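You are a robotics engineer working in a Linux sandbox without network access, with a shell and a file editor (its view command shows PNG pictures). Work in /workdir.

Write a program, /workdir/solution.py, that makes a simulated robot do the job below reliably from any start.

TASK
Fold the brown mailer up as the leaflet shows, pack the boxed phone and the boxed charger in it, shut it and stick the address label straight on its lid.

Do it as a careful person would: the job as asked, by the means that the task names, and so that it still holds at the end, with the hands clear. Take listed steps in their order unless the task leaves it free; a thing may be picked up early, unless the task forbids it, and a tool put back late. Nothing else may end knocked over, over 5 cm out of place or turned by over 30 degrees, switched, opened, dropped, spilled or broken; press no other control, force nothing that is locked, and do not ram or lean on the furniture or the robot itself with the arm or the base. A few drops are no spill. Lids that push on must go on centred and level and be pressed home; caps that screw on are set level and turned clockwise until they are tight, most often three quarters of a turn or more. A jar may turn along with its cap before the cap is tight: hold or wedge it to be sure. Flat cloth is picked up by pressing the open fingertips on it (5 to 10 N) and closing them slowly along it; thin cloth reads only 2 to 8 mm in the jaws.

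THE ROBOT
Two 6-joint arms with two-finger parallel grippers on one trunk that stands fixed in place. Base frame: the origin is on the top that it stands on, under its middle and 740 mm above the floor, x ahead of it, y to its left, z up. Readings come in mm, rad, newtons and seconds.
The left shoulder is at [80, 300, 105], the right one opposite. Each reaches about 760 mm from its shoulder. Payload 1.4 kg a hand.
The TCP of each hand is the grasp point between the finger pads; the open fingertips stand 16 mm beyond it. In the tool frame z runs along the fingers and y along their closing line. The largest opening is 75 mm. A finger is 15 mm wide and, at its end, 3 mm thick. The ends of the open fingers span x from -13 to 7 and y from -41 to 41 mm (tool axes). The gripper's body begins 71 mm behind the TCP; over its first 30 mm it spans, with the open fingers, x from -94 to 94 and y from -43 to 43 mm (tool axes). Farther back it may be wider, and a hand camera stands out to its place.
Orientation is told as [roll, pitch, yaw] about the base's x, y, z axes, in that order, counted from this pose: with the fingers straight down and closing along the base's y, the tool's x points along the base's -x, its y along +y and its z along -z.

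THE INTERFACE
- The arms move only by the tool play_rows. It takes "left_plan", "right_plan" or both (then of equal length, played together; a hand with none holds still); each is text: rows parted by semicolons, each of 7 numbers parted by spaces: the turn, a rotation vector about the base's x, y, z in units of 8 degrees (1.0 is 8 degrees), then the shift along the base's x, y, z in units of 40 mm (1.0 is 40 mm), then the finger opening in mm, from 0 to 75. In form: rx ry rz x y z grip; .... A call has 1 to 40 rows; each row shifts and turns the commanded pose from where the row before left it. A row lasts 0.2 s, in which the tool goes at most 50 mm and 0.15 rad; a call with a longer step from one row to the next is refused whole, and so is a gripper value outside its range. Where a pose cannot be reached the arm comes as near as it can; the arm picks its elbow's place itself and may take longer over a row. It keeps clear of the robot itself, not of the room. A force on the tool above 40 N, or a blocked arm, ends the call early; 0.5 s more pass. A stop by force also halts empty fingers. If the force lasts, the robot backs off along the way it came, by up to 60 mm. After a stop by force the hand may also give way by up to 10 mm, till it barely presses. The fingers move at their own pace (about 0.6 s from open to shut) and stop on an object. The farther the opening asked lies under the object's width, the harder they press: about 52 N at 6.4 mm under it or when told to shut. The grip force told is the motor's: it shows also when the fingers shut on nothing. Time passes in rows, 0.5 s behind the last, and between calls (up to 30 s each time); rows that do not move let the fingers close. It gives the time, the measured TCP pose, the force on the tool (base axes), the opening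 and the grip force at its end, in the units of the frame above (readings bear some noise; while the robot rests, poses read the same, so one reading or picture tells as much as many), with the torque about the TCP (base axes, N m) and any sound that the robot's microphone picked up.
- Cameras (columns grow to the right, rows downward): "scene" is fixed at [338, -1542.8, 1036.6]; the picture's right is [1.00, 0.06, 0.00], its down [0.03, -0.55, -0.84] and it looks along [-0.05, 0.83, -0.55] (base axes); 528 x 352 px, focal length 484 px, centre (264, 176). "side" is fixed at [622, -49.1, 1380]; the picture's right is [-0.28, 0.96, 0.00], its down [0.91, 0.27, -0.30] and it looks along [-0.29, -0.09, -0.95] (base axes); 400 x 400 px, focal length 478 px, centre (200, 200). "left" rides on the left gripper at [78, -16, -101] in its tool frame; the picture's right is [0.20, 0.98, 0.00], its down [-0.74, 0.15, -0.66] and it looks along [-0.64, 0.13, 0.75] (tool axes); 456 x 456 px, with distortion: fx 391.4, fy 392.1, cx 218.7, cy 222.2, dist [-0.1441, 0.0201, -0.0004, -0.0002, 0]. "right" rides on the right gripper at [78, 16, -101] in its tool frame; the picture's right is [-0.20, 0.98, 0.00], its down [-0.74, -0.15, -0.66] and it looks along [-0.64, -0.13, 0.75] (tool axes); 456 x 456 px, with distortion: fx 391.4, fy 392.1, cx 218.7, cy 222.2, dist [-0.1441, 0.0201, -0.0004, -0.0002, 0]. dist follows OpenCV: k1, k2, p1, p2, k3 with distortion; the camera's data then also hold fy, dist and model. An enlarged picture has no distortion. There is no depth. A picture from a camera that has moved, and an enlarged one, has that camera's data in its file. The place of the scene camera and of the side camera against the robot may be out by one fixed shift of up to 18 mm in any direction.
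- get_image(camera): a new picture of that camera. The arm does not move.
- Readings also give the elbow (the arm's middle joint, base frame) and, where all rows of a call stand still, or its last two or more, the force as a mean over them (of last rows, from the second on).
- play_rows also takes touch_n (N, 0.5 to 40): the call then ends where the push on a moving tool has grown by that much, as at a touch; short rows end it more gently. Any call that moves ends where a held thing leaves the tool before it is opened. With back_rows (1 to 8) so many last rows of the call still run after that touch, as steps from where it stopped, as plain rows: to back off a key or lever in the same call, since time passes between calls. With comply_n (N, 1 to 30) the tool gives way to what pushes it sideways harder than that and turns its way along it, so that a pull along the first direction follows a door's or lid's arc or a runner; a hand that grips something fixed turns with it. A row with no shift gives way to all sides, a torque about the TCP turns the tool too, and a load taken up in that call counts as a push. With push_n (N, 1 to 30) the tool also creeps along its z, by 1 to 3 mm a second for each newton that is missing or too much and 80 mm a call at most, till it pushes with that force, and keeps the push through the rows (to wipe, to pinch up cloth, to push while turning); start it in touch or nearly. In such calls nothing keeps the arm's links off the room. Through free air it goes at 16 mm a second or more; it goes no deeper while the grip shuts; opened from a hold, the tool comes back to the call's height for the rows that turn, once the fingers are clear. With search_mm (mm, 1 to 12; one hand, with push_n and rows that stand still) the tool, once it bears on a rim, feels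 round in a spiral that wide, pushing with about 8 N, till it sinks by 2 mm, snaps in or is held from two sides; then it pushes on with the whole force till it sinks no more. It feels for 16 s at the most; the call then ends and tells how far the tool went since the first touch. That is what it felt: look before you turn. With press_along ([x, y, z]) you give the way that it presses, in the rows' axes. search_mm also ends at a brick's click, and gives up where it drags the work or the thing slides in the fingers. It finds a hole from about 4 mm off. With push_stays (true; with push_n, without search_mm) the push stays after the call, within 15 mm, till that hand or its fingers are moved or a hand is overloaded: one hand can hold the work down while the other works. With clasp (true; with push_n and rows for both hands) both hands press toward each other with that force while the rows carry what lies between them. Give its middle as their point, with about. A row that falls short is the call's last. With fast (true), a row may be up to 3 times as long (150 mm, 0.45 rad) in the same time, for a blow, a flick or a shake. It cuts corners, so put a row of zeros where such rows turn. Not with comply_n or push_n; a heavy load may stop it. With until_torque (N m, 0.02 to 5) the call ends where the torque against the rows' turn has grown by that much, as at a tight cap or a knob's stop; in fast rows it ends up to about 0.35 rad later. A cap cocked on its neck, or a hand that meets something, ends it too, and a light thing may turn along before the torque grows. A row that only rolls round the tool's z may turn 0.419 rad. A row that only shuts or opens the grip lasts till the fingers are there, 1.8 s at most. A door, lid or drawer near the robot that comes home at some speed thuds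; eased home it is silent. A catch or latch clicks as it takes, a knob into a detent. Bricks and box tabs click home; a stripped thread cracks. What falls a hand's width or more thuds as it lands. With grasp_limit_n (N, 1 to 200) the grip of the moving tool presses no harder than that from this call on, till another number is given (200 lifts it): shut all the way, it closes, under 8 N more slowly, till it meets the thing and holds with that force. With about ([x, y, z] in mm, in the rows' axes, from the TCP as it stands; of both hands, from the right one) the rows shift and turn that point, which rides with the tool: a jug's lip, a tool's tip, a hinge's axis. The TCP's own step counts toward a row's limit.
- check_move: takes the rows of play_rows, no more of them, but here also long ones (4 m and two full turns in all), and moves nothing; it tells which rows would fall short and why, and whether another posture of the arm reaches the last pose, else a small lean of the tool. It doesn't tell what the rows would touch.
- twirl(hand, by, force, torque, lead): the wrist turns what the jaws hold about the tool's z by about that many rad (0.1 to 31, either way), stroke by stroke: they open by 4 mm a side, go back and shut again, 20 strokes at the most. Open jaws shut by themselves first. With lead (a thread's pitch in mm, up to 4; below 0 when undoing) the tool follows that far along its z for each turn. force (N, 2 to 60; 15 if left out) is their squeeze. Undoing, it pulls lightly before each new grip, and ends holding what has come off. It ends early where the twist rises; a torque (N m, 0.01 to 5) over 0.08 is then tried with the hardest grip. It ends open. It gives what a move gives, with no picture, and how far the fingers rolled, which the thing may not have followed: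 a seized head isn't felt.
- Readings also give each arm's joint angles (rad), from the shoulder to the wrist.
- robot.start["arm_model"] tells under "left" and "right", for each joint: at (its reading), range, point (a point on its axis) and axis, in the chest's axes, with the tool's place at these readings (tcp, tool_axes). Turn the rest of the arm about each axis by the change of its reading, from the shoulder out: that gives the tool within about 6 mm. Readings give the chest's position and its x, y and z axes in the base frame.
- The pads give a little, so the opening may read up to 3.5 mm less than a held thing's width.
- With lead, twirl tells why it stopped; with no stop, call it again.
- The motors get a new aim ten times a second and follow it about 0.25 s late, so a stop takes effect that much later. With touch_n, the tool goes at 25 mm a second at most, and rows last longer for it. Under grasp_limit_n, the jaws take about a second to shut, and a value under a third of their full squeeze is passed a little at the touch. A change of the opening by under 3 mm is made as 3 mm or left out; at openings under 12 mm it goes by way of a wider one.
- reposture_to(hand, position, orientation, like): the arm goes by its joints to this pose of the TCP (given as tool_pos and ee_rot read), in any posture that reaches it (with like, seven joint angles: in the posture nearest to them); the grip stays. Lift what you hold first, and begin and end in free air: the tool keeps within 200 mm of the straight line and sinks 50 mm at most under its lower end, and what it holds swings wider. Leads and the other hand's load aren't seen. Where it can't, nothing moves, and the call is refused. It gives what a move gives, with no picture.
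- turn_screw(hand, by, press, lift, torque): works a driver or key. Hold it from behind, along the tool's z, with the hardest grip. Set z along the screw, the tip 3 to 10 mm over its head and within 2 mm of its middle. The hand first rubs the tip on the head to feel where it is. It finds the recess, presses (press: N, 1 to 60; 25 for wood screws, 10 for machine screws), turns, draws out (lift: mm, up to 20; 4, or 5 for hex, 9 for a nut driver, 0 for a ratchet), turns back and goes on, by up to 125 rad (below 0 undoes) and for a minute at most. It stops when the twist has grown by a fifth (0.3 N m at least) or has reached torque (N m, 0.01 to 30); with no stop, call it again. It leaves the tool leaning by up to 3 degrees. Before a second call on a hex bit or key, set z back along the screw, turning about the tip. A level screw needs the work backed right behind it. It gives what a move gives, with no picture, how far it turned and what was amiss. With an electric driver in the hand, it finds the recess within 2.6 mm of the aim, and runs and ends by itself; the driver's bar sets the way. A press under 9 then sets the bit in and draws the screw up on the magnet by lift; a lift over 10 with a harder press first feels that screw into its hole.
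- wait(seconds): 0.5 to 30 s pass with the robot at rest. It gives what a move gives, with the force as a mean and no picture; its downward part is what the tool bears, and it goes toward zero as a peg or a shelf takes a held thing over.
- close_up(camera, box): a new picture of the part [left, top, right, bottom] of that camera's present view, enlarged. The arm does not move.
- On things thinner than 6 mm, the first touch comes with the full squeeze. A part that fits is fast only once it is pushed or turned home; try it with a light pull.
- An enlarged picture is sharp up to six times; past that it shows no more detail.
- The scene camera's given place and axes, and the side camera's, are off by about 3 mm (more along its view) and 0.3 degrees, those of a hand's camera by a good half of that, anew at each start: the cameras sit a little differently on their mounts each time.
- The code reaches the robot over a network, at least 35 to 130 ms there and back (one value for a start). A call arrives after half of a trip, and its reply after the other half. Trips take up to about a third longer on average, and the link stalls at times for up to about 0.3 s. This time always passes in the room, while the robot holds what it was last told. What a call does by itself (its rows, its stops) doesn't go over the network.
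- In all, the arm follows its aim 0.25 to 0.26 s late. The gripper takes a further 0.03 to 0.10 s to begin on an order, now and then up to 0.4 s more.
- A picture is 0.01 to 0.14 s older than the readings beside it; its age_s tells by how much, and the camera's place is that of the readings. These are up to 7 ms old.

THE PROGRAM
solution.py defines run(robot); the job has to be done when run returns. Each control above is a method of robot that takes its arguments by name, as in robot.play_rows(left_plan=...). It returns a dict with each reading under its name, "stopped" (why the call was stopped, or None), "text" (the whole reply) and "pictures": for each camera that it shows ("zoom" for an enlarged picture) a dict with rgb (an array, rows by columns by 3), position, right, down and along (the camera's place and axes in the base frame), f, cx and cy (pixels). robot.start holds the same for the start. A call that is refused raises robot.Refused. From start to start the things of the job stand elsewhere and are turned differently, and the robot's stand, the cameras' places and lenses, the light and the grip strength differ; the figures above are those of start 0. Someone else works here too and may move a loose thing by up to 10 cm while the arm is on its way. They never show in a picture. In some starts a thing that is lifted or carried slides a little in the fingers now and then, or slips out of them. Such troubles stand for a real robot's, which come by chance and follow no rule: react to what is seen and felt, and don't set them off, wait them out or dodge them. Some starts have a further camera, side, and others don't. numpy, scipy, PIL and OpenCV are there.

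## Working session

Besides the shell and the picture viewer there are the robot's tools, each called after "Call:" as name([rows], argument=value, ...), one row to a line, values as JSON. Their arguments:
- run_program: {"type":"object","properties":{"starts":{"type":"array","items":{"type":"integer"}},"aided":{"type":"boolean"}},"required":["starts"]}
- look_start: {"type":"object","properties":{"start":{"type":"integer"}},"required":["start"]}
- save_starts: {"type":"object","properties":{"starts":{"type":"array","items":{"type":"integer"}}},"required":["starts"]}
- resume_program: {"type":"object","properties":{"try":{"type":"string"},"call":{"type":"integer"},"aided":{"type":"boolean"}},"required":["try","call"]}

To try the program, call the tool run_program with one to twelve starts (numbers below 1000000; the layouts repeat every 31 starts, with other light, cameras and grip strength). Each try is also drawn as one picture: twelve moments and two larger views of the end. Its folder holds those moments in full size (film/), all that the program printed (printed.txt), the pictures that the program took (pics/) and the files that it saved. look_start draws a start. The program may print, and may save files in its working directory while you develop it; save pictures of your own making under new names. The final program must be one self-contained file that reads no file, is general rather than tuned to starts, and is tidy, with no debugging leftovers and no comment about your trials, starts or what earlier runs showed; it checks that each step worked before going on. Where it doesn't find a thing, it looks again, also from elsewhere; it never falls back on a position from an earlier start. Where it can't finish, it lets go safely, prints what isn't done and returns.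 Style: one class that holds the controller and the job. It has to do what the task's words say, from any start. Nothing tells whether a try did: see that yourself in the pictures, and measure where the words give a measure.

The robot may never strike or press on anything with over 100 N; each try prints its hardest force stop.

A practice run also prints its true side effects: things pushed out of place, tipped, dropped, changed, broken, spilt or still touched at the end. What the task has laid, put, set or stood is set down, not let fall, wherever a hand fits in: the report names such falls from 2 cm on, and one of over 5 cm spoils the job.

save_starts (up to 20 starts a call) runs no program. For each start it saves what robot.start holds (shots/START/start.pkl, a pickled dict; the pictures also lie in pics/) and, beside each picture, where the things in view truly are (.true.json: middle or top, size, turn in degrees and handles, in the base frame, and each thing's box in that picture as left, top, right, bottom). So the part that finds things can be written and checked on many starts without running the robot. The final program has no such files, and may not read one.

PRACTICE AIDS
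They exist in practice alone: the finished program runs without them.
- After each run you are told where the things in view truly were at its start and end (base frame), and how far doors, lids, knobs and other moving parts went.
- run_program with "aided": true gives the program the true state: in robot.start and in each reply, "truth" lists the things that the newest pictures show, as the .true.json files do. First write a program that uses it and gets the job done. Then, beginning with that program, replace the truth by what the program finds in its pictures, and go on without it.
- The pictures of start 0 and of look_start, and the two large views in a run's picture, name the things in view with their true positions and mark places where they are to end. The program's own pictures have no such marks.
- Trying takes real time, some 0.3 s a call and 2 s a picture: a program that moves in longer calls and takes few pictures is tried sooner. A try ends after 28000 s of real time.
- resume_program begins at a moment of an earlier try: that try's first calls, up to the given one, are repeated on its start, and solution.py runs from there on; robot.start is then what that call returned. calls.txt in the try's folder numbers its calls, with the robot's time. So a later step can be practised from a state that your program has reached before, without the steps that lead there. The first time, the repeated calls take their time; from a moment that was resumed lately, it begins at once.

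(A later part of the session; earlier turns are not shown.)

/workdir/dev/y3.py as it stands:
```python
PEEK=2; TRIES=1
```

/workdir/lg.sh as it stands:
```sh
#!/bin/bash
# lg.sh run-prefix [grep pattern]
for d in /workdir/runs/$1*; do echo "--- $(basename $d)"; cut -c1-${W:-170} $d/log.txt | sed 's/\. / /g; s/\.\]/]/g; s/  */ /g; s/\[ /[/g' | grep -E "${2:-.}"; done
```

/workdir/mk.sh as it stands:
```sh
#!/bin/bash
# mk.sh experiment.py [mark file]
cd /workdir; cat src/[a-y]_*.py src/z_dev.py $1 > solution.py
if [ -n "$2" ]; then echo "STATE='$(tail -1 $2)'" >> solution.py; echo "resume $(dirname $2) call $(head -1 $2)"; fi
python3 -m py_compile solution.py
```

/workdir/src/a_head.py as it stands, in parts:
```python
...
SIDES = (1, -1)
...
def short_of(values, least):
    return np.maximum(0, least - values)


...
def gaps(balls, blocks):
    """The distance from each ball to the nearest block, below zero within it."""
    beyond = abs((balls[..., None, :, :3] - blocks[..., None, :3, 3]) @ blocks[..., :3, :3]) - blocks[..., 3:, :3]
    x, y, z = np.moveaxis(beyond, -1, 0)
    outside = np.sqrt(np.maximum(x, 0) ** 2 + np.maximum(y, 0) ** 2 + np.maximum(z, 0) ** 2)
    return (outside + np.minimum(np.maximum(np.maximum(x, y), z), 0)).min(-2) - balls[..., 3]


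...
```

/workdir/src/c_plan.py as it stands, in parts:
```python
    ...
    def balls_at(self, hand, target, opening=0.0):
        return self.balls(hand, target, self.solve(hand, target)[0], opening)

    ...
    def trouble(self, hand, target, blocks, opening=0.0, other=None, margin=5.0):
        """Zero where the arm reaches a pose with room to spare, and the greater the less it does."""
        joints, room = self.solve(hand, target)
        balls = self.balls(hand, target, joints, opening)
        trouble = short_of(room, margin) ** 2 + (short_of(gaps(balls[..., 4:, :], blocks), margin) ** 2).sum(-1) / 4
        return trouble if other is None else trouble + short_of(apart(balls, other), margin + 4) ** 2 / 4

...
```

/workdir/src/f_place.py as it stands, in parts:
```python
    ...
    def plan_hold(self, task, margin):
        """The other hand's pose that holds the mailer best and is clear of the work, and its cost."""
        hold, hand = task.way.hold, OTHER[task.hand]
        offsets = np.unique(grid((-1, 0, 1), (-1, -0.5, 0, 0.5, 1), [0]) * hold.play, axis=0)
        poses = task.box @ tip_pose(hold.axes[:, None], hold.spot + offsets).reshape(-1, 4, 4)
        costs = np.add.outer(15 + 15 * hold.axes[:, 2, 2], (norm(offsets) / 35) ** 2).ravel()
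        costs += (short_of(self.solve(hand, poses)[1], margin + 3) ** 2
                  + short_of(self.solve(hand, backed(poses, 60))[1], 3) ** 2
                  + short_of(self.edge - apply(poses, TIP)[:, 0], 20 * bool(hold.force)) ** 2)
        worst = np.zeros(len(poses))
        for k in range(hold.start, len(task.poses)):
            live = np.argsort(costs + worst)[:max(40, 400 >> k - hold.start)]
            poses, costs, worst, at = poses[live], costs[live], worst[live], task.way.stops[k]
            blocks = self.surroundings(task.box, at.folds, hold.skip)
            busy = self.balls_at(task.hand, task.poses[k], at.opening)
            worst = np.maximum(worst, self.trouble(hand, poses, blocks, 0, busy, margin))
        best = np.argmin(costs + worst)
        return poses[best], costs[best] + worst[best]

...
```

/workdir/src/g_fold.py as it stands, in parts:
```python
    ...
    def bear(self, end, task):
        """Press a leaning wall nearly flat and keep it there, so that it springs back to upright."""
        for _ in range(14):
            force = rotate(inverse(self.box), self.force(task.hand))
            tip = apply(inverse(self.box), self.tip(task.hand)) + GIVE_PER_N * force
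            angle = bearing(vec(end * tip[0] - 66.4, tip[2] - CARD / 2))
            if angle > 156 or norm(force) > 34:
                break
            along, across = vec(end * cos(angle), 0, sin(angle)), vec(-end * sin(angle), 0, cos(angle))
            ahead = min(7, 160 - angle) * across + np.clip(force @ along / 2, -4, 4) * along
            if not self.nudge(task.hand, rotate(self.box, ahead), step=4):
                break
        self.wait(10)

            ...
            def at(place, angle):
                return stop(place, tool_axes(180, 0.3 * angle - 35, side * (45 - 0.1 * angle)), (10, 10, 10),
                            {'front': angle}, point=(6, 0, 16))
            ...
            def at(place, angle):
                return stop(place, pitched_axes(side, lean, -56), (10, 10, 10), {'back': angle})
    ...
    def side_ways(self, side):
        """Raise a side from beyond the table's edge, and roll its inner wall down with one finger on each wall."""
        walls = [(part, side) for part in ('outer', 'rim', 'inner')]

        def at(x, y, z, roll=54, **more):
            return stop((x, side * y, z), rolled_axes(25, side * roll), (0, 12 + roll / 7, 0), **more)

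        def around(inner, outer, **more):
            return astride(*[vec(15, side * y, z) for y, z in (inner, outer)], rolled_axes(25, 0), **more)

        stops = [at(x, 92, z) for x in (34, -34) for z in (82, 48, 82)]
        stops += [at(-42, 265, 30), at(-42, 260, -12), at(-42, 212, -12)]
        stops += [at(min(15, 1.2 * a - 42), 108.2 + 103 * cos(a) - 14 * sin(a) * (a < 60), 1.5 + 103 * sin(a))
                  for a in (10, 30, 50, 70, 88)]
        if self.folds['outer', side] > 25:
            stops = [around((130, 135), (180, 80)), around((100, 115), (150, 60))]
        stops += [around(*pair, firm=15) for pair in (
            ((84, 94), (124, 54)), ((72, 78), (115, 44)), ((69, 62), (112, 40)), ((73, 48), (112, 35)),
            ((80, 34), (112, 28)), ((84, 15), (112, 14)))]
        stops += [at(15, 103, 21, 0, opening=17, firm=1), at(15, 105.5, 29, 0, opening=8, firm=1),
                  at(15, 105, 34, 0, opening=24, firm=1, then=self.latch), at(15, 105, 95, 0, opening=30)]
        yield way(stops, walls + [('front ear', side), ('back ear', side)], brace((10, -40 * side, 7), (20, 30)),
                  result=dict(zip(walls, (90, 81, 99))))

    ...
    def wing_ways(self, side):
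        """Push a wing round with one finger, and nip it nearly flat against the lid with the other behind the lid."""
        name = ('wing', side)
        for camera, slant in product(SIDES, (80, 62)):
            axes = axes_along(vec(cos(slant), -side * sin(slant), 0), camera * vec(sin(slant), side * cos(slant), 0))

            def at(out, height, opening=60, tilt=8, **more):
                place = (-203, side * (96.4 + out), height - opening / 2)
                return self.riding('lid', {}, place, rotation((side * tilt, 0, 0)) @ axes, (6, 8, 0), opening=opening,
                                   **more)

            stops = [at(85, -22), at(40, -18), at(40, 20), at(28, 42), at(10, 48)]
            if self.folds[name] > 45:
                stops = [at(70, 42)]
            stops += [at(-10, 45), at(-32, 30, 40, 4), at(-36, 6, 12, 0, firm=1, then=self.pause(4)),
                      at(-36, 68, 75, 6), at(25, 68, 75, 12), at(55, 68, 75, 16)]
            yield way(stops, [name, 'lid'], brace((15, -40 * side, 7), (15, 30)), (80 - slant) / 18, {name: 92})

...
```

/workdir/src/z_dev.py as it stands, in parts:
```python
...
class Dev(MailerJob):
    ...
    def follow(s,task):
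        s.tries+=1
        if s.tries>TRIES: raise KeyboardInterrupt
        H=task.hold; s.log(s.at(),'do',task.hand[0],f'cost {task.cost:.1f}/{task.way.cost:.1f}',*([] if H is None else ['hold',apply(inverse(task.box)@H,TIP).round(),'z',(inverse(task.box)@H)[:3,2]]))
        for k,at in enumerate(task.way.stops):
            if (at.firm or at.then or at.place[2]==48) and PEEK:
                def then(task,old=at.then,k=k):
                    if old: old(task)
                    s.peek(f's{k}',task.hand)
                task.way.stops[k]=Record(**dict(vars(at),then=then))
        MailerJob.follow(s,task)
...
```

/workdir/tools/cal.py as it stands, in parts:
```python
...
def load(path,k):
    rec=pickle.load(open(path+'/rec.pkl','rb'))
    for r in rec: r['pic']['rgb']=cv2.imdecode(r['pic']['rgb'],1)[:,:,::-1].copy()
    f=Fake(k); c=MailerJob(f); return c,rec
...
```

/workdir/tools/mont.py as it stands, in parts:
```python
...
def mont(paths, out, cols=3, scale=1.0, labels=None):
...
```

Call:
resume_program(try="067_start2", call=98, aided=true)

```text
start 2: the program ran to its end; ended at 565 s after 178 calls; force stops 0; side effects: none; picture: runs/069_start2/film.png
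truly, at the start (base frame, mm): brown mailer middle [251.0, -228.0, 2.0], turned 119.0 degrees; boxed phone middle [312.0, -614.0, 9.0], turned -166.0 degrees; brown mailer inside top [247.0, -230.0, 3.0], turned 119.0 degrees; boxed charger middle [173.0, -538.0, 10.0], turned 15.0 degrees; address label middle [240.0, 167.0, 75.0], turned 74.0 degrees; brown mailer left front ear middle [401.0, -298.0, 2.0], turned to -0.0 degrees (shut 90.0, open 0.0); brown mailer left outer wall middle [319.0, -350.0, 2.0], turned to 0.0 degrees (shut 90.0, open 0.0); brown mailer left wall top middle [336.0, -380.0, 2.0], turned to 0.0 degrees (shut 90.0, open 0.0); brown mailer left inner wall middle [353.0, -410.0, 2.0], turned to 0.0 degrees (shut 90.0, open 0.0); brown mailer front wall middle [336.0, -180.0, 2.0], turned to 0.0 degrees (shut 90.0, open 0.0); brown mailer left back ear middle [232.0, -393.0, 2.0], turned to 0.0 degrees (shut 90.0, open 0.0); label feeder middle [204.0, 177.0, 38.0], turned 74.0 degrees; brown mailer back wall middle [165.0, -276.0, 2.0], turned to -0.0 degrees (shut 90.0, open 0.0); brown mailer right front ear middle [269.0, -63.0, 2.0], turned to -0.0 degrees (shut 90.0, open 0.0); brown mailer right outer wall middle [182.0, -105.0, 2.0], turned to 0.0 degrees (shut 90.0, open 0.0); brown mailer left lid wing middle [138.0, -429.0, 2.0], turned to 0.0 degrees (shut 90.0, open 0.0)
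truly, at the end (base frame, mm): brown mailer middle [324.0, -148.0, 2.0], turned -64.0 degrees; boxed phone middle [312.0, -614.0, 9.0], turned -166.0 degrees; brown mailer inside top [328.0, -146.0, 3.0], turned -64.0 degrees; boxed charger middle [173.0, -538.0, 10.0], turned 15.0 degrees; address label middle [240.0, 167.0, 75.0], turned 74.0 degrees; brown mailer right lid wing middle [477.0, -208.0, 119.0], turned to 0.1 degrees (shut 90.0, open 0.0); brown mailer right inner wall middle [375.0, -254.0, 68.0], turned to 71.1 degrees (shut 90.0, open 0.0); label feeder middle [204.0, 177.0, 38.0], turned 74.0 degrees; brown mailer tuck flap middle [481.0, -73.0, 182.0], turned to -30.5 degrees (shut 90.0, open 0.0); brown mailer lid middle [425.0, -100.0, 117.0], turned to -28.5 degrees (shut 90.0, open 0.0); brown mailer left lid wing middle [373.0, 9.0, 119.0], turned to 0.1 degrees (shut 90.0, open 0.0); brown mailer right wall top middle [388.0, -281.0, 54.0], turned to 38.3 degrees (shut 90.0, open 0.0); brown mailer right front ear middle [333.0, -260.0, 35.0], turned to 88.7 degrees (shut 90.0, open 0.0); brown mailer right back ear middle [406.0, -226.0, 35.0], turned to 87.6 degrees (shut 90.0, open 0.0); brown mailer right outer wall middle [379.0, -263.0, 26.0], turned to 51.6 degrees (shut 90.0, open 0.0); brown mailer left back ear middle [347.0, 7.0, 30.0], turned to -35.2 degrees (shut 90.0, open 0.0)
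truly, parts that move: brown mailer left front ear turns from 90 (shut) to 0 (open) degrees: -0 at the start, -78.6 to -0 on the way, -38 at the end; brown mailer left outer wall turns from 90 (shut) to 0 (open) degrees: 0 at the start, 0 to 1.2 on the way, 0.7 at the end; brown mailer left wall top turns from 90 (shut) to 0 (open) degrees: 0 at the start, -0.2 to 0 on the way, -0 at the end; brown mailer left inner wall turns from 90 (shut) to 0 (open) degrees: 0 at the start, -0.2 to 0 on the way, -0.2 at the end; brown mailer front wall turns from 90 (shut) to 0 (open) degrees: 0 at the start, 0 to 161.4 on the way, 82.5 at the end; brown mailer left back ear turns from 90 (shut) to 0 (open) degrees: 0 at the start, -75.6 to 0.1 on the way, -35.2 at the end; brown mailer back wall turns from 90 (shut) to 0 (open) degrees: -0 at the start, -0 to 160.3 on the way, 83.4 at the end; brown mailer right front ear turns from 90 (shut) to 0 (open) degrees: -0 at the start, -78.6 to 161.3 on the way, 88.7 at the end
```

```bash
cd /workdir && ./lg.sh 069
```

```text
--- 069_start2
== 5 crease the back wall #99 228s
#99 228s do l cost 0.4/0.0 hold [33 -0 7] z [-0.2 0 -1 ]
 #108 244s mv l[-25 22 38] lag[7 3 -1] F[-12 -6 8] w0 be-=-2 back=136 lid=-18 flap=-31 be+=-2
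 #110 245s mv l[-22 22 34] lag[8 3 -3] F[-16 -6 9] w0 be-=-9 back=140 lid=-23 be+=-9
 #112 246s mv l[-19 21 31] lag[8 4 -7] F[-16 1 14] w0 be-=-17 back=143 lid=-29 be+=-17
 #114 247s mv l[-17 21 27] lag[8 4 -10] F[-23 -4 15] w0 be-=-28 back=147 lid=-36 be+=-28
 #116 248s mv l[-15 21 24] lag[6 4 -15] F[-18 1 16] w0 be-=-43 back=151 lid=-42 be+=-43
 #118 250s mv l[-12 21 17] lag[4 4 -16] F[-17 -0 15] w0 be-=-72 back=159 lid=-54 be+=-72
 #120 260s s5 l[-11 21 16] lag[3 4 -15] F[-17 -0 15] w0 be-=-76 be+=-76
 T#126 272s [307 -205 -103] back=90 lid=-29 flap=-31(+32) be+=-43(+5) be-=-43(+5)
== 6 crease the front wall #127 273s
#127 273s carry r[83 -55 36] to [307 -145 -93]
 T#137 290s [309 -153 -96] err [-3 6 2] back=85(+5)
#137 290s do r cost 0.3/0.0 hold [-22 -25 7] z [0 0.2 -1 ]
 #145 310s mv r[29 -24 30] lag[-3 -1 -0] F[14 0 9] w0 fe-=-16 front=143 fe+=-16
 #147 311s mv r[25 -24 26] lag[-2 -1 -3] F[16 1 13] w0 fe-=-31 front=148 fe+=-31
 #149 312s mv r[21 -24 20] lag[-1 -1 -4] F[14 1 10] w0 fe-=-64 front=158 fe+=-64
 #151 314s mv r[18 -25 17] lag[1 -0 -9] F[18 2 18] w0 box[-3 -0 0] fe-=-78 front=161 fe+=-78
 #153 315s mv r[15 -25 16] lag[6 -0 -15] F[18 3 19] w0 box[-7 -1 0]
 #155 325s s5 r[15 -25 16] lag[6 -0 -15] F[16 1 18] w0 box[-8 -1 0]
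 T#161 340s [309 -145 -96] err [0 -8 0] front=96 fe+=-45(+7) fe-=-45(+7)
== 7 fold an ear in #162 344s
#162 344s carry r[63 -55 36] to [324 -145 -156]
 T#172 363s [326 -147 -156] err [-4 2 0] front=90(+6) be-=-34(-7)
#172 363s do r cost 0.4/0.0 hold [10 -55 7] z [0 0 -1]
 #176 376s hold skid [5 1 -4] l[15 -54 3] lag[-5 -1 4] F[-1 1 18] w0 front=83
 #183 402s s9 r[36 64 25] lag[4 0 1] F[-3 1 -0] w0 box[-3 -2 2] fe-=-43 fe+=161
 T#189 416s [328 -144 -154] err [-2 -3 -2] front=83(+8) fe+=96(-6)
== 8 fold an ear in #190 417s
#190 417s do r cost 2.4/0.0 hold [10 -55 7] z [0 0 -1]
 #200 453s s9 r[-39 64 27] lag[-1 2 0] F[2 -0 0] w0 back=81 be+=147
 T#206 468s [327 -144 -154] be+=88
== 9 roll a side wall in #207 470s
#207 470s do r cost 1.5/0.0 hold [10 -70 7] z [0 0 -1]
 #213 486s s1 r[36 83 61] lag[-2 9 -13] F[2 -0 7] w0 fe+=110
 #215 490s s4 r[-33 86 58] lag[-1 6 -10] F[2 -1 6] w0 back=83 fe+=96 be+=97
 #221 508s s14 r[16 104 74] lag[2 5 -5] F[0 -3 3] w57 back=81 fe+=105 o+=92 r+=30 i+=12 be+=103
 #223 511s s15 r[15 93 62] lag[2 5 -4] F[-2 3 3] w54 r+=61
 #225 512s s16 r[15 89 52] lag[2 5 -4] F[2 0 5] w46 fe+=99 r+=71 i+=31 be+=98
 #228 514s s17 r[15 93 41] lag[3 6 -3] F[-0 -1 1] w41 fe+=94 o+=90 i+=57 be+=94
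 #230 515s s18 r[15 95 31] lag[2 6 -2] F[-2 1 4] w33 fe+=89 o+=88 i+=78 be+=89
 #232 517s s19 r[15 96 14] lag[1 6 -1] F[-3 1 1] w28 r+=67 i+=95
 #236 520s s20 r[17 100 20] lag[-2 3 2] F[3 -1 -4] w16 back=83 i+=106
 #240 523s s21 r[19 105 25] lag[-5 1 5] F[0 1 -10] w9 box[4 1 -1] fe-=-38 o+=90 r+=65 i+=115 TILT
 #245 528s mv r[16 106 33] lag[-1 0 1] F[0 -0 -0] w9 box[4 2 -1] r+=62 i+=117
 #247 531s mv r[16 105 24] lag[-1 1 -8] F[11 -3 30] w9 box[4 2 -1]
 #249 533s mv r[14 105 29] lag[0 1 -13] F[2 -1 0] w20 box[4 2 -0] r+=60 i+=110
 #251 534s mv r[16 102 33] lag[-1 4 1] F[-0 -1 -4] w20 box[4 2 -1] r+=58 i+=107
 #253 537s mv r[16 104 33] lag[-1 2 1] F[-0 -0 0] w16 box[4 2 -1] i+=110
 #255 539s mv r[13 105 18] lag[2 1 -1] F[-2 0 3] w11 box[4 2 -1] r+=61 i+=117
 #257 540s mv r[13 105 17] lag[2 1 -1] F[-0 -0 2] w20 box[4 2 -1] r+=59 i+=114
 #259 542s mv r[16 103 32] lag[-2 3 2] F[-1 -1 -4] w20 box[4 2 -1] r+=55 i+=109
 #261 545s mv r[16 106 34] lag[-1 -0 0] F[-1 -0 -0] w9 box[4 2 -1] r+=60 i+=120
 #263 548s mv r[15 105 24] lag[-1 1 -7] F[12 -1 27] w9 box[4 2 -0] r+=62 i+=118
 #265 550s mv r[14 105 29] lag[1 1 -12] F[2 -1 -0] w20 box[4 2 -0] r+=58 i+=112
 #267 552s mv r[16 101 33] lag[-2 4 1] F[-0 -0 -3] w20 box[4 2 -0] r+=56 i+=108
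 #269 553s mv r[16 102 35] lag[-2 4 -0] F[-0 -1 -1] w30 box[4 2 -0] r+=54 i+=101
 #270 553s s22 r[16 102 35] lag[-2 4 -0] F[-0 -1 -1] w30 box[4 2 -0]
 T#276 565s [324 -148 -154] err [3 4 0] fe+=89(+8) o+=52(+38) r+=38(+43) i+=71(+28) fe-=-38
EXC KeyboardInterrupt() exp:1648>work:1534>carry_out:1646>carry_out:1527>follow:1633
end #276 565s real 344 cpu 13
```

```bash
cd /workdir && cat > tools/pk.py <<'E'
# pk.py RUN n1 n2 ... : montage of the recorded views at these calls
import sys,pickle,glob,cv2
sys.path.insert(0,'/workdir/tools'); from mont import mont
d=glob.glob('/workdir/runs/'+sys.argv[1]+'*')[0]; R=pickle.load(open(d+'/rec.pkl','rb')); ims=[];L=[]
for n in sys.argv[2:]:
    r=min(R,key=lambda r:abs(r['n']-int(n))); ims.append(cv2.imdecode(r['pic']['rgb'],1)); L.append(f"{r['n']} {r['cam']}")
ims=[cv2.resize(i,None,fx=420/i.shape[0],fy=420/i.shape[0],interpolation=cv2.INTER_AREA) for i in ims]
mont(ims,'/workdir/view/a.png',min(3,len(ims)),1.0,L)
E
python3 tools/pk.py 069 176 213 228
```

```text
(no output)
```

View /workdir/view/a.png

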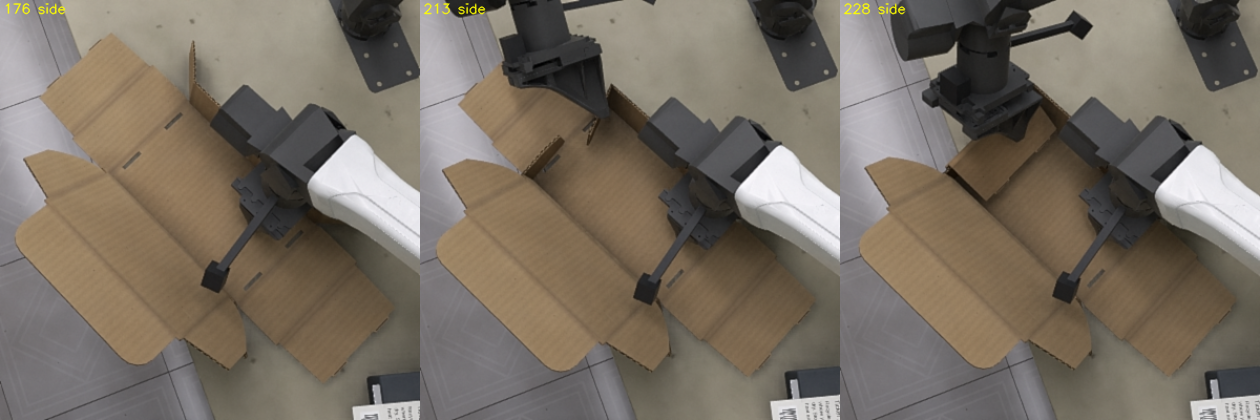

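```bash
cd /workdir && python3 - <<'E'
p='src/g_fold.py'; s=open(p).read()
s=s.replace("stops = [at(x, 92, z) for x in (34, -34) for z in (82, 48, 82)]","stops = [at(end * x, 94, z) for end in SIDES for x, z in ((54, 82), (52, 53), (28, 51), (26, 82))]")
s=s.replace("if angle > 156 or","if angle > 153 or")
open(p,'w').write(s)
p='src/f_place.py'; s=open(p).read()
s=s.replace("worst = np.maximum(worst, self.trouble(hand, poses, blocks, 0, busy, margin))","""worst = np.maximum(worst, self.trouble(hand, poses, blocks, 0, busy, margin)
                               + (short_of(gaps(self.balls_at(hand, poses)[:, 8:22], blocks), 14) ** 2).sum(-1) / 40)""")
open(p,'w').write(s)
p='src/z_dev.py'; s=open(p).read()
s=s.replace("at.place[2]==48","at.place[2]==51")
open(p,'w').write(s)
E
echo "PEEK=1; TRIES=1" > dev/y3.py; ./mk.sh dev/y3.py runs/069_start2/mark_09.txt
```

```text
resume runs/069_start2 call 207
```

Call:
resume_program(try="069_start2", call=207, aided=true)

```text
start 2: the program ran to its end; ended at 929 s after 226 calls; force stops 0; side effects: none; picture: runs/070_start2/film.png
truly, at the start (base frame, mm): brown mailer middle [251.0, -228.0, 2.0], turned 119.0 degrees; boxed phone middle [312.0, -614.0, 9.0], turned -166.0 degrees; brown mailer inside top [247.0, -230.0, 3.0], turned 119.0 degrees; boxed charger middle [173.0, -538.0, 10.0], turned 15.0 degrees; address label middle [240.0, 167.0, 75.0], turned 74.0 degrees; brown mailer left front ear middle [401.0, -298.0, 2.0], turned to -0.0 degrees (shut 90.0, open 0.0); brown mailer left outer wall middle [319.0, -350.0, 2.0], turned to 0.0 degrees (shut 90.0, open 0.0); brown mailer left wall top middle [336.0, -380.0, 2.0], turned to 0.0 degrees (shut 90.0, open 0.0); brown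 mailer left inner wall middle [353.0, -410.0, 2.0], turned to 0.0 degrees (shut 90.0, open 0.0); brown mailer front wall middle [336.0, -180.0, 2.0], turned to 0.0 degrees (shut 90.0, open 0.0); brown mailer left back ear middle [232.0, -393.0, 2.0], turned to 0.0 degrees (shut 90.0, open 0.0); label feeder middle [204.0, 177.0, 38.0], turned 74.0 degrees; brown mailer back wall middle [165.0, -276.0, 2.0], turned to -0.0 degrees (shut 90.0, open 0.0); brown mailer right front ear middle [269.0, -63.0, 2.0], turned to -0.0 degrees (shut 90.0, open 0.0); brown mailer right outer wall middle [182.0, -105.0, 2.0], turned to 0.0 degrees (shut 90.0, open 0.0); brown mailer left lid wing middle [138.0, -429.0, 2.0], turned to 0.0 degrees (shut 90.0, open 0.0)
truly, at the end (base frame, mm): brown mailer middle [260.0, -51.0, 2.0], turned -98.0 degrees; boxed phone middle [312.0, -614.0, 9.0], turned -166.0 degrees; boxed charger middle [173.0, -538.0, 10.0], turned 15.0 degrees; address label middle [240.0, 167.0, 75.0], turned 74.0 degrees; brown mailer left lid wing middle [347.0, 58.0, 131.0], turned to 6.3 degrees (shut 90.0, open 0.0); brown mailer left wall top middle [274.0, 53.0, 65.0], turned to 82.1 degrees (shut 90.0, open 0.0); brown mailer left back ear middle [310.0, 48.0, 32.0], turned to 89.6 degrees (shut 90.0, open 0.0); brown mailer left outer wall middle [275.0, 56.0, 33.0], turned to 89.6 degrees (shut 90.0, open 0.0); brown mailer left inner wall middle [274.0, 49.0, 34.0], turned to 97.2 degrees (shut 90.0, open 0.0); brown mailer left front ear middle [238.0, 58.0, 32.0], turned to 89.6 degrees (shut 90.0, open 0.0); label feeder middle [204.0, 177.0, 38.0], turned 74.0 degrees; brown mailer lid middle [333.0, -61.0, 129.0], turned to -6.7 degrees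 (shut 90.0, open 0.0); brown mailer right lid wing middle [297.0, -152.0, 133.0], turned to 94.8 degrees (shut 90.0, open 0.0); brown mailer tuck flap middle [319.0, -59.0, 212.0], turned to 55.7 degrees (shut 90.0, open 0.0); brown mailer back wall middle [326.0, -60.0, 33.0], turned to 90.4 degrees (shut 90.0, open 0.0); brown mailer front wall middle [194.0, -43.0, 33.0], turned to 90.2 degrees (shut 90.0, open 0.0)
truly, parts that move: brown mailer left front ear turns from 90 (shut) to 0 (open) degrees: -0 at the start, -78.6 to 166.9 on the way, 89.6 at the end; brown mailer left outer wall turns from 90 (shut) to 0 (open) degrees: 0 at the start, 0 to 90.4 on the way, 89.6 at the end; brown mailer left wall top turns from 90 (shut) to 0 (open) degrees: 0 at the start, -0.2 to 99.3 on the way, 82.1 at the end; brown mailer left inner wall turns from 90 (shut) to 0 (open) degrees: 0 at the start, -0.2 to 109.9 on the way, 97.2 at the end; brown mailer front wall turns from 90 (shut) to 0 (open) degrees: 0 at the start, 0 to 161.4 on the way, 90.2 at the end; brown mailer left back ear turns from 90 (shut) to 0 (open) degrees: 0 at the start, -75.6 to 150 on the way, 89.6 at the end; brown mailer back wall turns from 90 (shut) to 0 (open) degrees: -0 at the start, -0 to 160.3 on the way, 90.4 at the end; brown mailer right front ear turns from 90 (shut) to 0 (open) degrees: -0 at the start, -78.6 to 161.3 on the way, 89.6 at the end
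```

```bash
cd /workdir && ./lg.sh 070
```

```text
--- 070_start2
== 9 roll a side wall in #208 473s
#208 473s do r cost 1.5/0.0 hold [10 -40 7] z [-0.2 0.2 -0.9]
 #214 487s s2 r[33 89 57] lag[-5 5 -6] F[4 -3 2] w0 front=92 fe+=100
 #216 492s s6 r[-32 91 56] lag[4 3 -5] F[-4 2 1] w0 back=92 be+=95
 #222 510s s16 r[15 103 74] lag[1 6 -5] F[2 -2 2] w57 back=90 fe+=97 o+=90 r+=36 i+=12 be+=90
 #224 512s s17 r[14 93 62] lag[2 5 -4] F[-1 3 3] w54 r+=62
 #226 513s s18 r[14 91 51] lag[2 3 -3] F[-2 4 4] w49 r+=70 i+=33
 #228 514s s19 r[14 92 41] lag[2 3 -2] F[-2 2 4] w40 r+=81 i+=46
 #230 516s s20 r[15 96 31] lag[2 3 -1] F[-2 2 1] w32 fe+=93 r+=98 i+=49
 #232 518s s21 r[15 96 16] lag[2 4 -2] F[-0 1 4] w29 fe+=90 i+=61
 >> #233 519s stopped in row 2 (right hand): the held thing left the tool
 #235 520s s22 r[16 103 20] lag[-1 1 0] F[2 -0 0] w17 box[1 3 -1] r+=74 i+=97
 #239 524s s23 r[17 107 25] lag[-3 -1 4] F[-1 0 -8] w9 box[3 4 -1] r+=70 i+=110 TILT
 #242 528s mv r[14 107 34] lag[1 -2 0] F[1 1 -0] w9 box[2 4 -1]
 >> #243 531s heard: click, click
 #244 531s mv r[11 107 21] lag[4 -2 -4] F[3 1 8] w9 box[2 4 -1] r+=82 i+=98
 #246 533s mv r[11 108 22] lag[4 -3 -5] F[1 -0 -0] w20 box[2 4 -1]
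 #248 534s mv r[14 105 34] lag[0 -1 1] F[0 0 -2] w20 box[2 4 -1]
 #250 535s mv r[14 105 34] lag[0 -0 0] F[-1 1 -1] w30 box[2 4 -1]
 #251 535s s24 r[14 105 34] lag[0 -0 0] F[-1 1 -1] w30 box[2 4 -1]
 T#257 544s [326 -149 -155] err [1 5 1] front=91(-8) back=90(-9) fe+=90(+7) o+=90 r+=82 i+=98
== 10 fold an ear in #258 545s
#258 545s carry r[66 55 36] to [311 -209 155]
 T#267 567s [310 -211 155] 
#267 567s do l cost 0.6/0.0 hold [10 40 7] z [-0.2 -0.1 -1 ]
 #277 598s s9 l[37 -63 24] lag[4 0 3] F[-4 1 0] w0 fe-=167
 T#285 611s [310 -211 155] fe-=100(-10)
== 11 fold an ear in #286 612s
#286 612s do l cost 0.7/0.0 hold [10 40 7] z [-0.2 -0.1 -1 ]
 #296 643s s9 l[-36 -65 24] lag[-1 3 2] F[1 -1 0] w0 be-=150
 T#303 654s [311 -211 155] be-=89
== 12 roll a side wall in #304 656s
#304 656s do l cost 2.7/0.0 hold [30 25 7] z [0 0 -1]
 #311 669s s2 l[32 -87 57] lag[-4 -7 -6] F[6 -1 3] w0 fe-=97
 #313 674s s6 l[-31 -92 54] lag[3 -2 -3] F[-6 1 1] w0 fe-=94 be-=81 back=91
 #319 692s s16 l[14 -104 74] lag[7 -7 -9] F[-3 -0 3] w57 o-=90 r-=34 i-=12 be-=90 back=89
 #321 694s s17 l[15 -94 61] lag[5 -5 -7] F[2 -3 1] w54 r-=64
 #323 696s s18 l[15 -89 51] lag[5 -5 -5] F[5 -3 2] w48 r-=89 i-=10
 #326 698s s19 l[14 -92 41] lag[6 -6 -6] F[-2 0 4] w40 r-=99 i-=25
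 #330 701s s20 l[13 -95 30] lag[10 -9 -4] F[-4 3 1] w32 i-=48
 #333 704s s21 l[15 -97 16] lag[8 -9 -8] F[-2 2 10] w27 i-=60
 >> #334 706s stopped in row 4 (left hand): the held thing left the tool
 #336 707s s22 l[15 -101 21] lag[0 -2 -1] F[4 -2 -0] w17 fe-=90 r-=75 i-=96
 #340 709s s23 l[19 -106 24] lag[-5 1 6] F[4 -3 -10] w9 box[3 -2 1] r-=70 i-=110
 #343 714s mv l[14 -106 35] lag[1 1 0] F[-0 -0 -0] w9 box[3 -2 1] r-=73 i-=108
 >> #344 716s heard: click, click
 #345 716s mv l[12 -106 23] lag[2 1 -6] F[2 -1 8] w10 box[3 -2 1] r-=82 i-=98
 #347 717s mv l[13 -106 19] lag[1 1 -2] F[1 -1 3] w20 box[3 -2 1]
 #349 719s mv l[14 -106 33] lag[0 1 2] F[0 -0 -1] w20 box[3 -2 1]
 #351 720s mv l[14 -105 34] lag[1 -0 1] F[2 -1 -2] w30 box[3 -2 1]
 #352 720s s24 l[14 -105 34] lag[1 -0 1] F[2 -1 -2] w30 box[3 -2 1]
 T#360 731s [309 -208 156] err [2 -3 -1] fe-=90(+10) o-=90 r-=82 i-=97
== 13 fold the flap #361 732s
#361 732s carry r[66 -25 36] to [279 -208 -174]
 T#370 753s [278 -208 -174] 
#370 753s do l cost 0.1/0.0 hold [10 55 7] z [0 0 -1]
 #377 785s s9 l[-134 -41 171] lag[-5 -4 -6] F[0 -1 3] w2 box[-2 2 -2] lid=-35 flap=117
 T#383 801s [280 -210 -176] err [-2 2 2] lid=-32 flap=69
== 14 fold a wing #384 802s
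#384 802s carry r[66 -25 36] to [235 -30 174]
 T#393 828s [235 -30 174] 
#393 828s do r cost 0.4/0.0 hold [15 -40 7] z [-0.2 -0.1 -1 ]
 #401 853s s7 r[-107 60 126] lag[-1 -0 0] F[1 0 0] w13 lid=-34 flap=62 w+=165
 T#408 869s [237 -29 175] flap=62(+7) w+=95
== 15 fold a wing #409 870s
#409 870s do l cost 0.2/0.0 hold [30 40 7] z [0 0 -1]
 #418 897s s7 l[-109 -60 127] lag[3 0 0] F[2 0 0] w12 box[-2 5 -2] w-=6 lid=-10 flap=58
 >> #419 900s the right forearm leant on something, up to 5 N
 T#423 906s [260 -51 -158] err [-23 22 -27] lid=-13(-18) flap=55(+7) w-=7(+85)
#423 906s carry r[66 55 36] to [260 -51 172]
 T#433 929s [260 -51 172] lid=-7(-6)
EXC KeyboardInterrupt() exp:1649>work:1535>carry_out:1647>carry_out:1528>follow:1634
end #433 929s real 482 cpu 23
```

```bash
cd /workdir && python3 - <<'E'
p='src/g_fold.py'; s=open(p).read()
s=s.replace('''            def at(out, height, opening=60, tilt=8, **more):
                place = (-203, side * (96.4 + out), height - opening / 2)
''','''            def at(out, height, opening=60, tilt=8, **more):
                place = (np.interp(out, (-20, 20), (-200, -177)), side * (96.4 + out), height - opening / 2)
''')
s=s.replace("stops = [at(85, -22), at(40, -18), at(40, 20), at(28, 42), at(10, 48)]","stops = [at(85, -22), at(36, -18), at(36, 26, firm=12), at(28, 38, firm=12), at(14, 41)]")
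s=s.replace("stops = [at(70, 42)]","stops = [at(70, 36)]").replace("stops += [at(-10, 45), at(-32, 30, 40, 4)","stops += [at(-10, 37), at(-32, 28, 40, 4)")
open(p,'w').write(s)
E
echo "PEEK=1; TRIES=1" > dev/y3.py; ./mk.sh dev/y3.py runs/070_start2/mark_14.txt
```

```text
resume runs/070_start2 call 384
```

Call:
resume_program(try="070_start2", call=384, aided=true)

```text
start 2: the program ran to its end; ended at 922 s after 58 calls; force stops 0; side effects: none; picture: runs/071_start2/film.png
truly, at the start (base frame, mm): brown mailer middle [251.0, -228.0, 2.0], turned 119.0 degrees; boxed phone middle [312.0, -614.0, 9.0], turned -166.0 degrees; brown mailer inside top [247.0, -230.0, 3.0], turned 119.0 degrees; boxed charger middle [173.0, -538.0, 10.0], turned 15.0 degrees; address label middle [240.0, 167.0, 75.0], turned 74.0 degrees; brown mailer left front ear middle [401.0, -298.0, 2.0], turned to -0.0 degrees (shut 90.0, open 0.0); brown mailer left outer wall middle [319.0, -350.0, 2.0], turned to 0.0 degrees (shut 90.0, open 0.0); brown mailer left wall top middle [336.0, -380.0, 2.0], turned to 0.0 degrees (shut 90.0, open 0.0); brown mailer left inner wall middle [353.0, -410.0, 2.0], turned to 0.0 degrees (shut 90.0, open 0.0); brown mailer front wall middle [336.0, -180.0, 2.0], turned to 0.0 degrees (shut 90.0, open 0.0); brown mailer left back ear middle [232.0, -393.0, 2.0], turned to 0.0 degrees (shut 90.0, open 0.0); label feeder middle [204.0, 177.0, 38.0], turned 74.0 degrees; brown mailer back wall middle [165.0, -276.0, 2.0], turned to -0.0 degrees (shut 90.0, open 0.0); brown mailer right front ear middle [269.0, -63.0, 2.0], turned to -0.0 degrees (shut 90.0, open 0.0); brown mailer right outer wall middle [182.0, -105.0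, 2.0], turned to 0.0 degrees (shut 90.0, open 0.0); brown mailer left lid wing middle [138.0, -429.0, 2.0], turned to 0.0 degrees (shut 90.0, open 0.0)
truly, at the end (base frame, mm): brown mailer middle [319.0, -74.0, 2.0], turned -114.0 degrees; boxed phone middle [312.0, -614.0, 9.0], turned -166.0 degrees; brown mailer inside top [322.0, -76.0, 3.0], turned -114.0 degrees; boxed charger middle [173.0, -538.0, 10.0], turned 15.0 degrees; address label middle [240.0, 167.0, 75.0], turned 74.0 degrees; brown mailer left lid wing middle [430.0, -4.0, 134.0], turned to 57.6 degrees (shut 90.0, open 0.0); brown mailer left wall top middle [361.0, 22.0, 65.0], turned to 82.2 degrees (shut 90.0, open 0.0); brown mailer left outer wall middle [363.0, 25.0, 33.0], turned to 89.6 degrees (shut 90.0, open 0.0); brown mailer left inner wall middle [360.0, 18.0, 34.0], turned to 97.1 degrees (shut 90.0, open 0.0); brown mailer right lid wing middle [344.0, -188.0, 135.0], turned to 97.8 degrees (shut 90.0, open 0.0); brown mailer left front ear middle [328.0, 37.0, 32.0], turned to 89.6 degrees (shut 90.0, open 0.0); brown mailer tuck flap middle [409.0, -115.0, 207.0], turned to 57.9 degrees (shut 90.0, open 0.0); brown mailer lid middle [401.0, -111.0, 124.0], turned to -23.7 degrees (shut 90.0, open 0.0); brown mailer back wall middle [379.0, -101.0, 33.0], turned to 91.0 degrees (shut 90.0, open 0.0); brown mailer right wall top middle [276.0, -170.0, 65.0], turned to 81.6 degrees (shut 90.0, open 0.0); brown mailer front wall middle [258.0, -47.0, 33.0], turned to 89.2 degrees (shut 90.0, open 0.0)
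truly, parts that move: brown mailer left front ear turns from 90 (shut) to 0 (open) degrees: -0 at the start, -41.6 to 166.9 on the way, 89.6 at the end; brown mailer left outer wall turns from 90 (shut) to 0 (open) degrees: 0 at the start, 0 to 90.4 on the way, 89.6 at the end; brown mailer left wall top turns from 90 (shut) to 0 (open) degrees: 0 at the start, -0.2 to 99.3 on the way, 82.2 at the end; brown mailer left inner wall turns from 90 (shut) to 0 (open) degrees: 0 at the start, -0.2 to 109.9 on the way, 97.1 at the end; brown mailer front wall turns from 90 (shut) to 0 (open) degrees: 0 at the start, 0 to 92 on the way, 89.2 at the end; brown mailer left back ear turns from 90 (shut) to 0 (open) degrees: 0 at the start, 0 to 0 on the way, 0 at the end; brown mailer back wall turns from 90 (shut) to 0 (open) degrees: -0 at the start, -0 to 92 on the way, 91 at the end; brown mailer right front ear turns from 90 (shut) to 0 (open) degrees: -0 at the start, -0 to 99.6 on the way, 89.6 at the end
```

```bash
cd /workdir && ./lg.sh 071
```

```text
--- 071_start2
== 14 fold a wing #385 807s
#385 807s carry r[66 -25 36] to [310 -60 164]
 T#394 830s [309 -59 165] 
#394 830s do r cost 0.2/0.0 hold [15 -55 7] z [0 0 -1]
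 #402 848s s2 r[-98 133 101] lag[5 -1 6] F[-5 1 -3] w60 back=91 w+=22
 #405 850s s3 r[-85 124 108] lag[4 -4 8] F[-4 3 -3] w60 w+=51
 #411 860s s7 r[-104 59 125] lag[-2 2 -2] F[3 -0 1] w12 back=89 lid=-33 flap=58 w+=166
 T#418 876s [310 -58 165] flap=58(+11) w+=98(-6)
== 15 fold a wing #419 877s
#419 877s do l cost 0.7/0.0 hold [30 40 7] z [0 0 -1]
 #427 898s s2 l[-99 -133 101] lag[6 3 6] F[-8 -4 -3] w59 back=91 w-=14
 #430 900s s3 l[-86 -124 108] lag[6 6 8] F[-7 -4 -2] w60 w-=39
 #436 910s s7 l[-108 -66 120] lag[3 7 4] F[3 -3 0] w13 box[-13 14 -9] front=88 w-=101 lid=-25
 T#442 921s [319 -74 156] err [-9 16 9] lid=-24(-7) w-=58(+34)
EXC KeyboardInterrupt() exp:1649>work:1535>carry_out:1647>carry_out:1528>follow:1634
end #442 921s real 121 cpu 8
```

```bash
cd /workdir && ls && wc -l src/*.py && cat mk.sh && cat dev/y3.py && cat lg.sh
```

```text
__pycache__
dev
lg.sh
mk.sh
old
pics
runs
sh.sh
shots
show.sh
solution.py
src
start0
tools
view
  329 src/a_head.py
  204 src/b_arm.py
  117 src/c_plan.py
  184 src/d_see.py
  119 src/e_find.py
    9 src/e_look.py
  251 src/f_place.py
  174 src/g_fold.py
  148 src/h_job.py
  121 src/z_dev.py
 1656 total
#!/bin/bash
# mk.sh experiment.py [mark file]
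cd /workdir; cat src/[a-y]_*.py src/z_dev.py $1 > solution.py
if [ -n "$2" ]; then echo "STATE='$(tail -1 $2)'" >> solution.py; echo "resume $(dirname $2) call $(head -1 $2)"; fi
python3 -m py_compile solution.py
PEEK=1; TRIES=1
#!/bin/bash
# lg.sh run-prefix [grep pattern]
for d in /workdir/runs/$1*; do echo "--- $(basename $d)"; cut -c1-${W:-170} $d/log.txt | sed 's/\. / /g; s/\.\]/]/g; s/  */ /g; s/\[ /[/g' | grep -E "${2:-.}"; done
```

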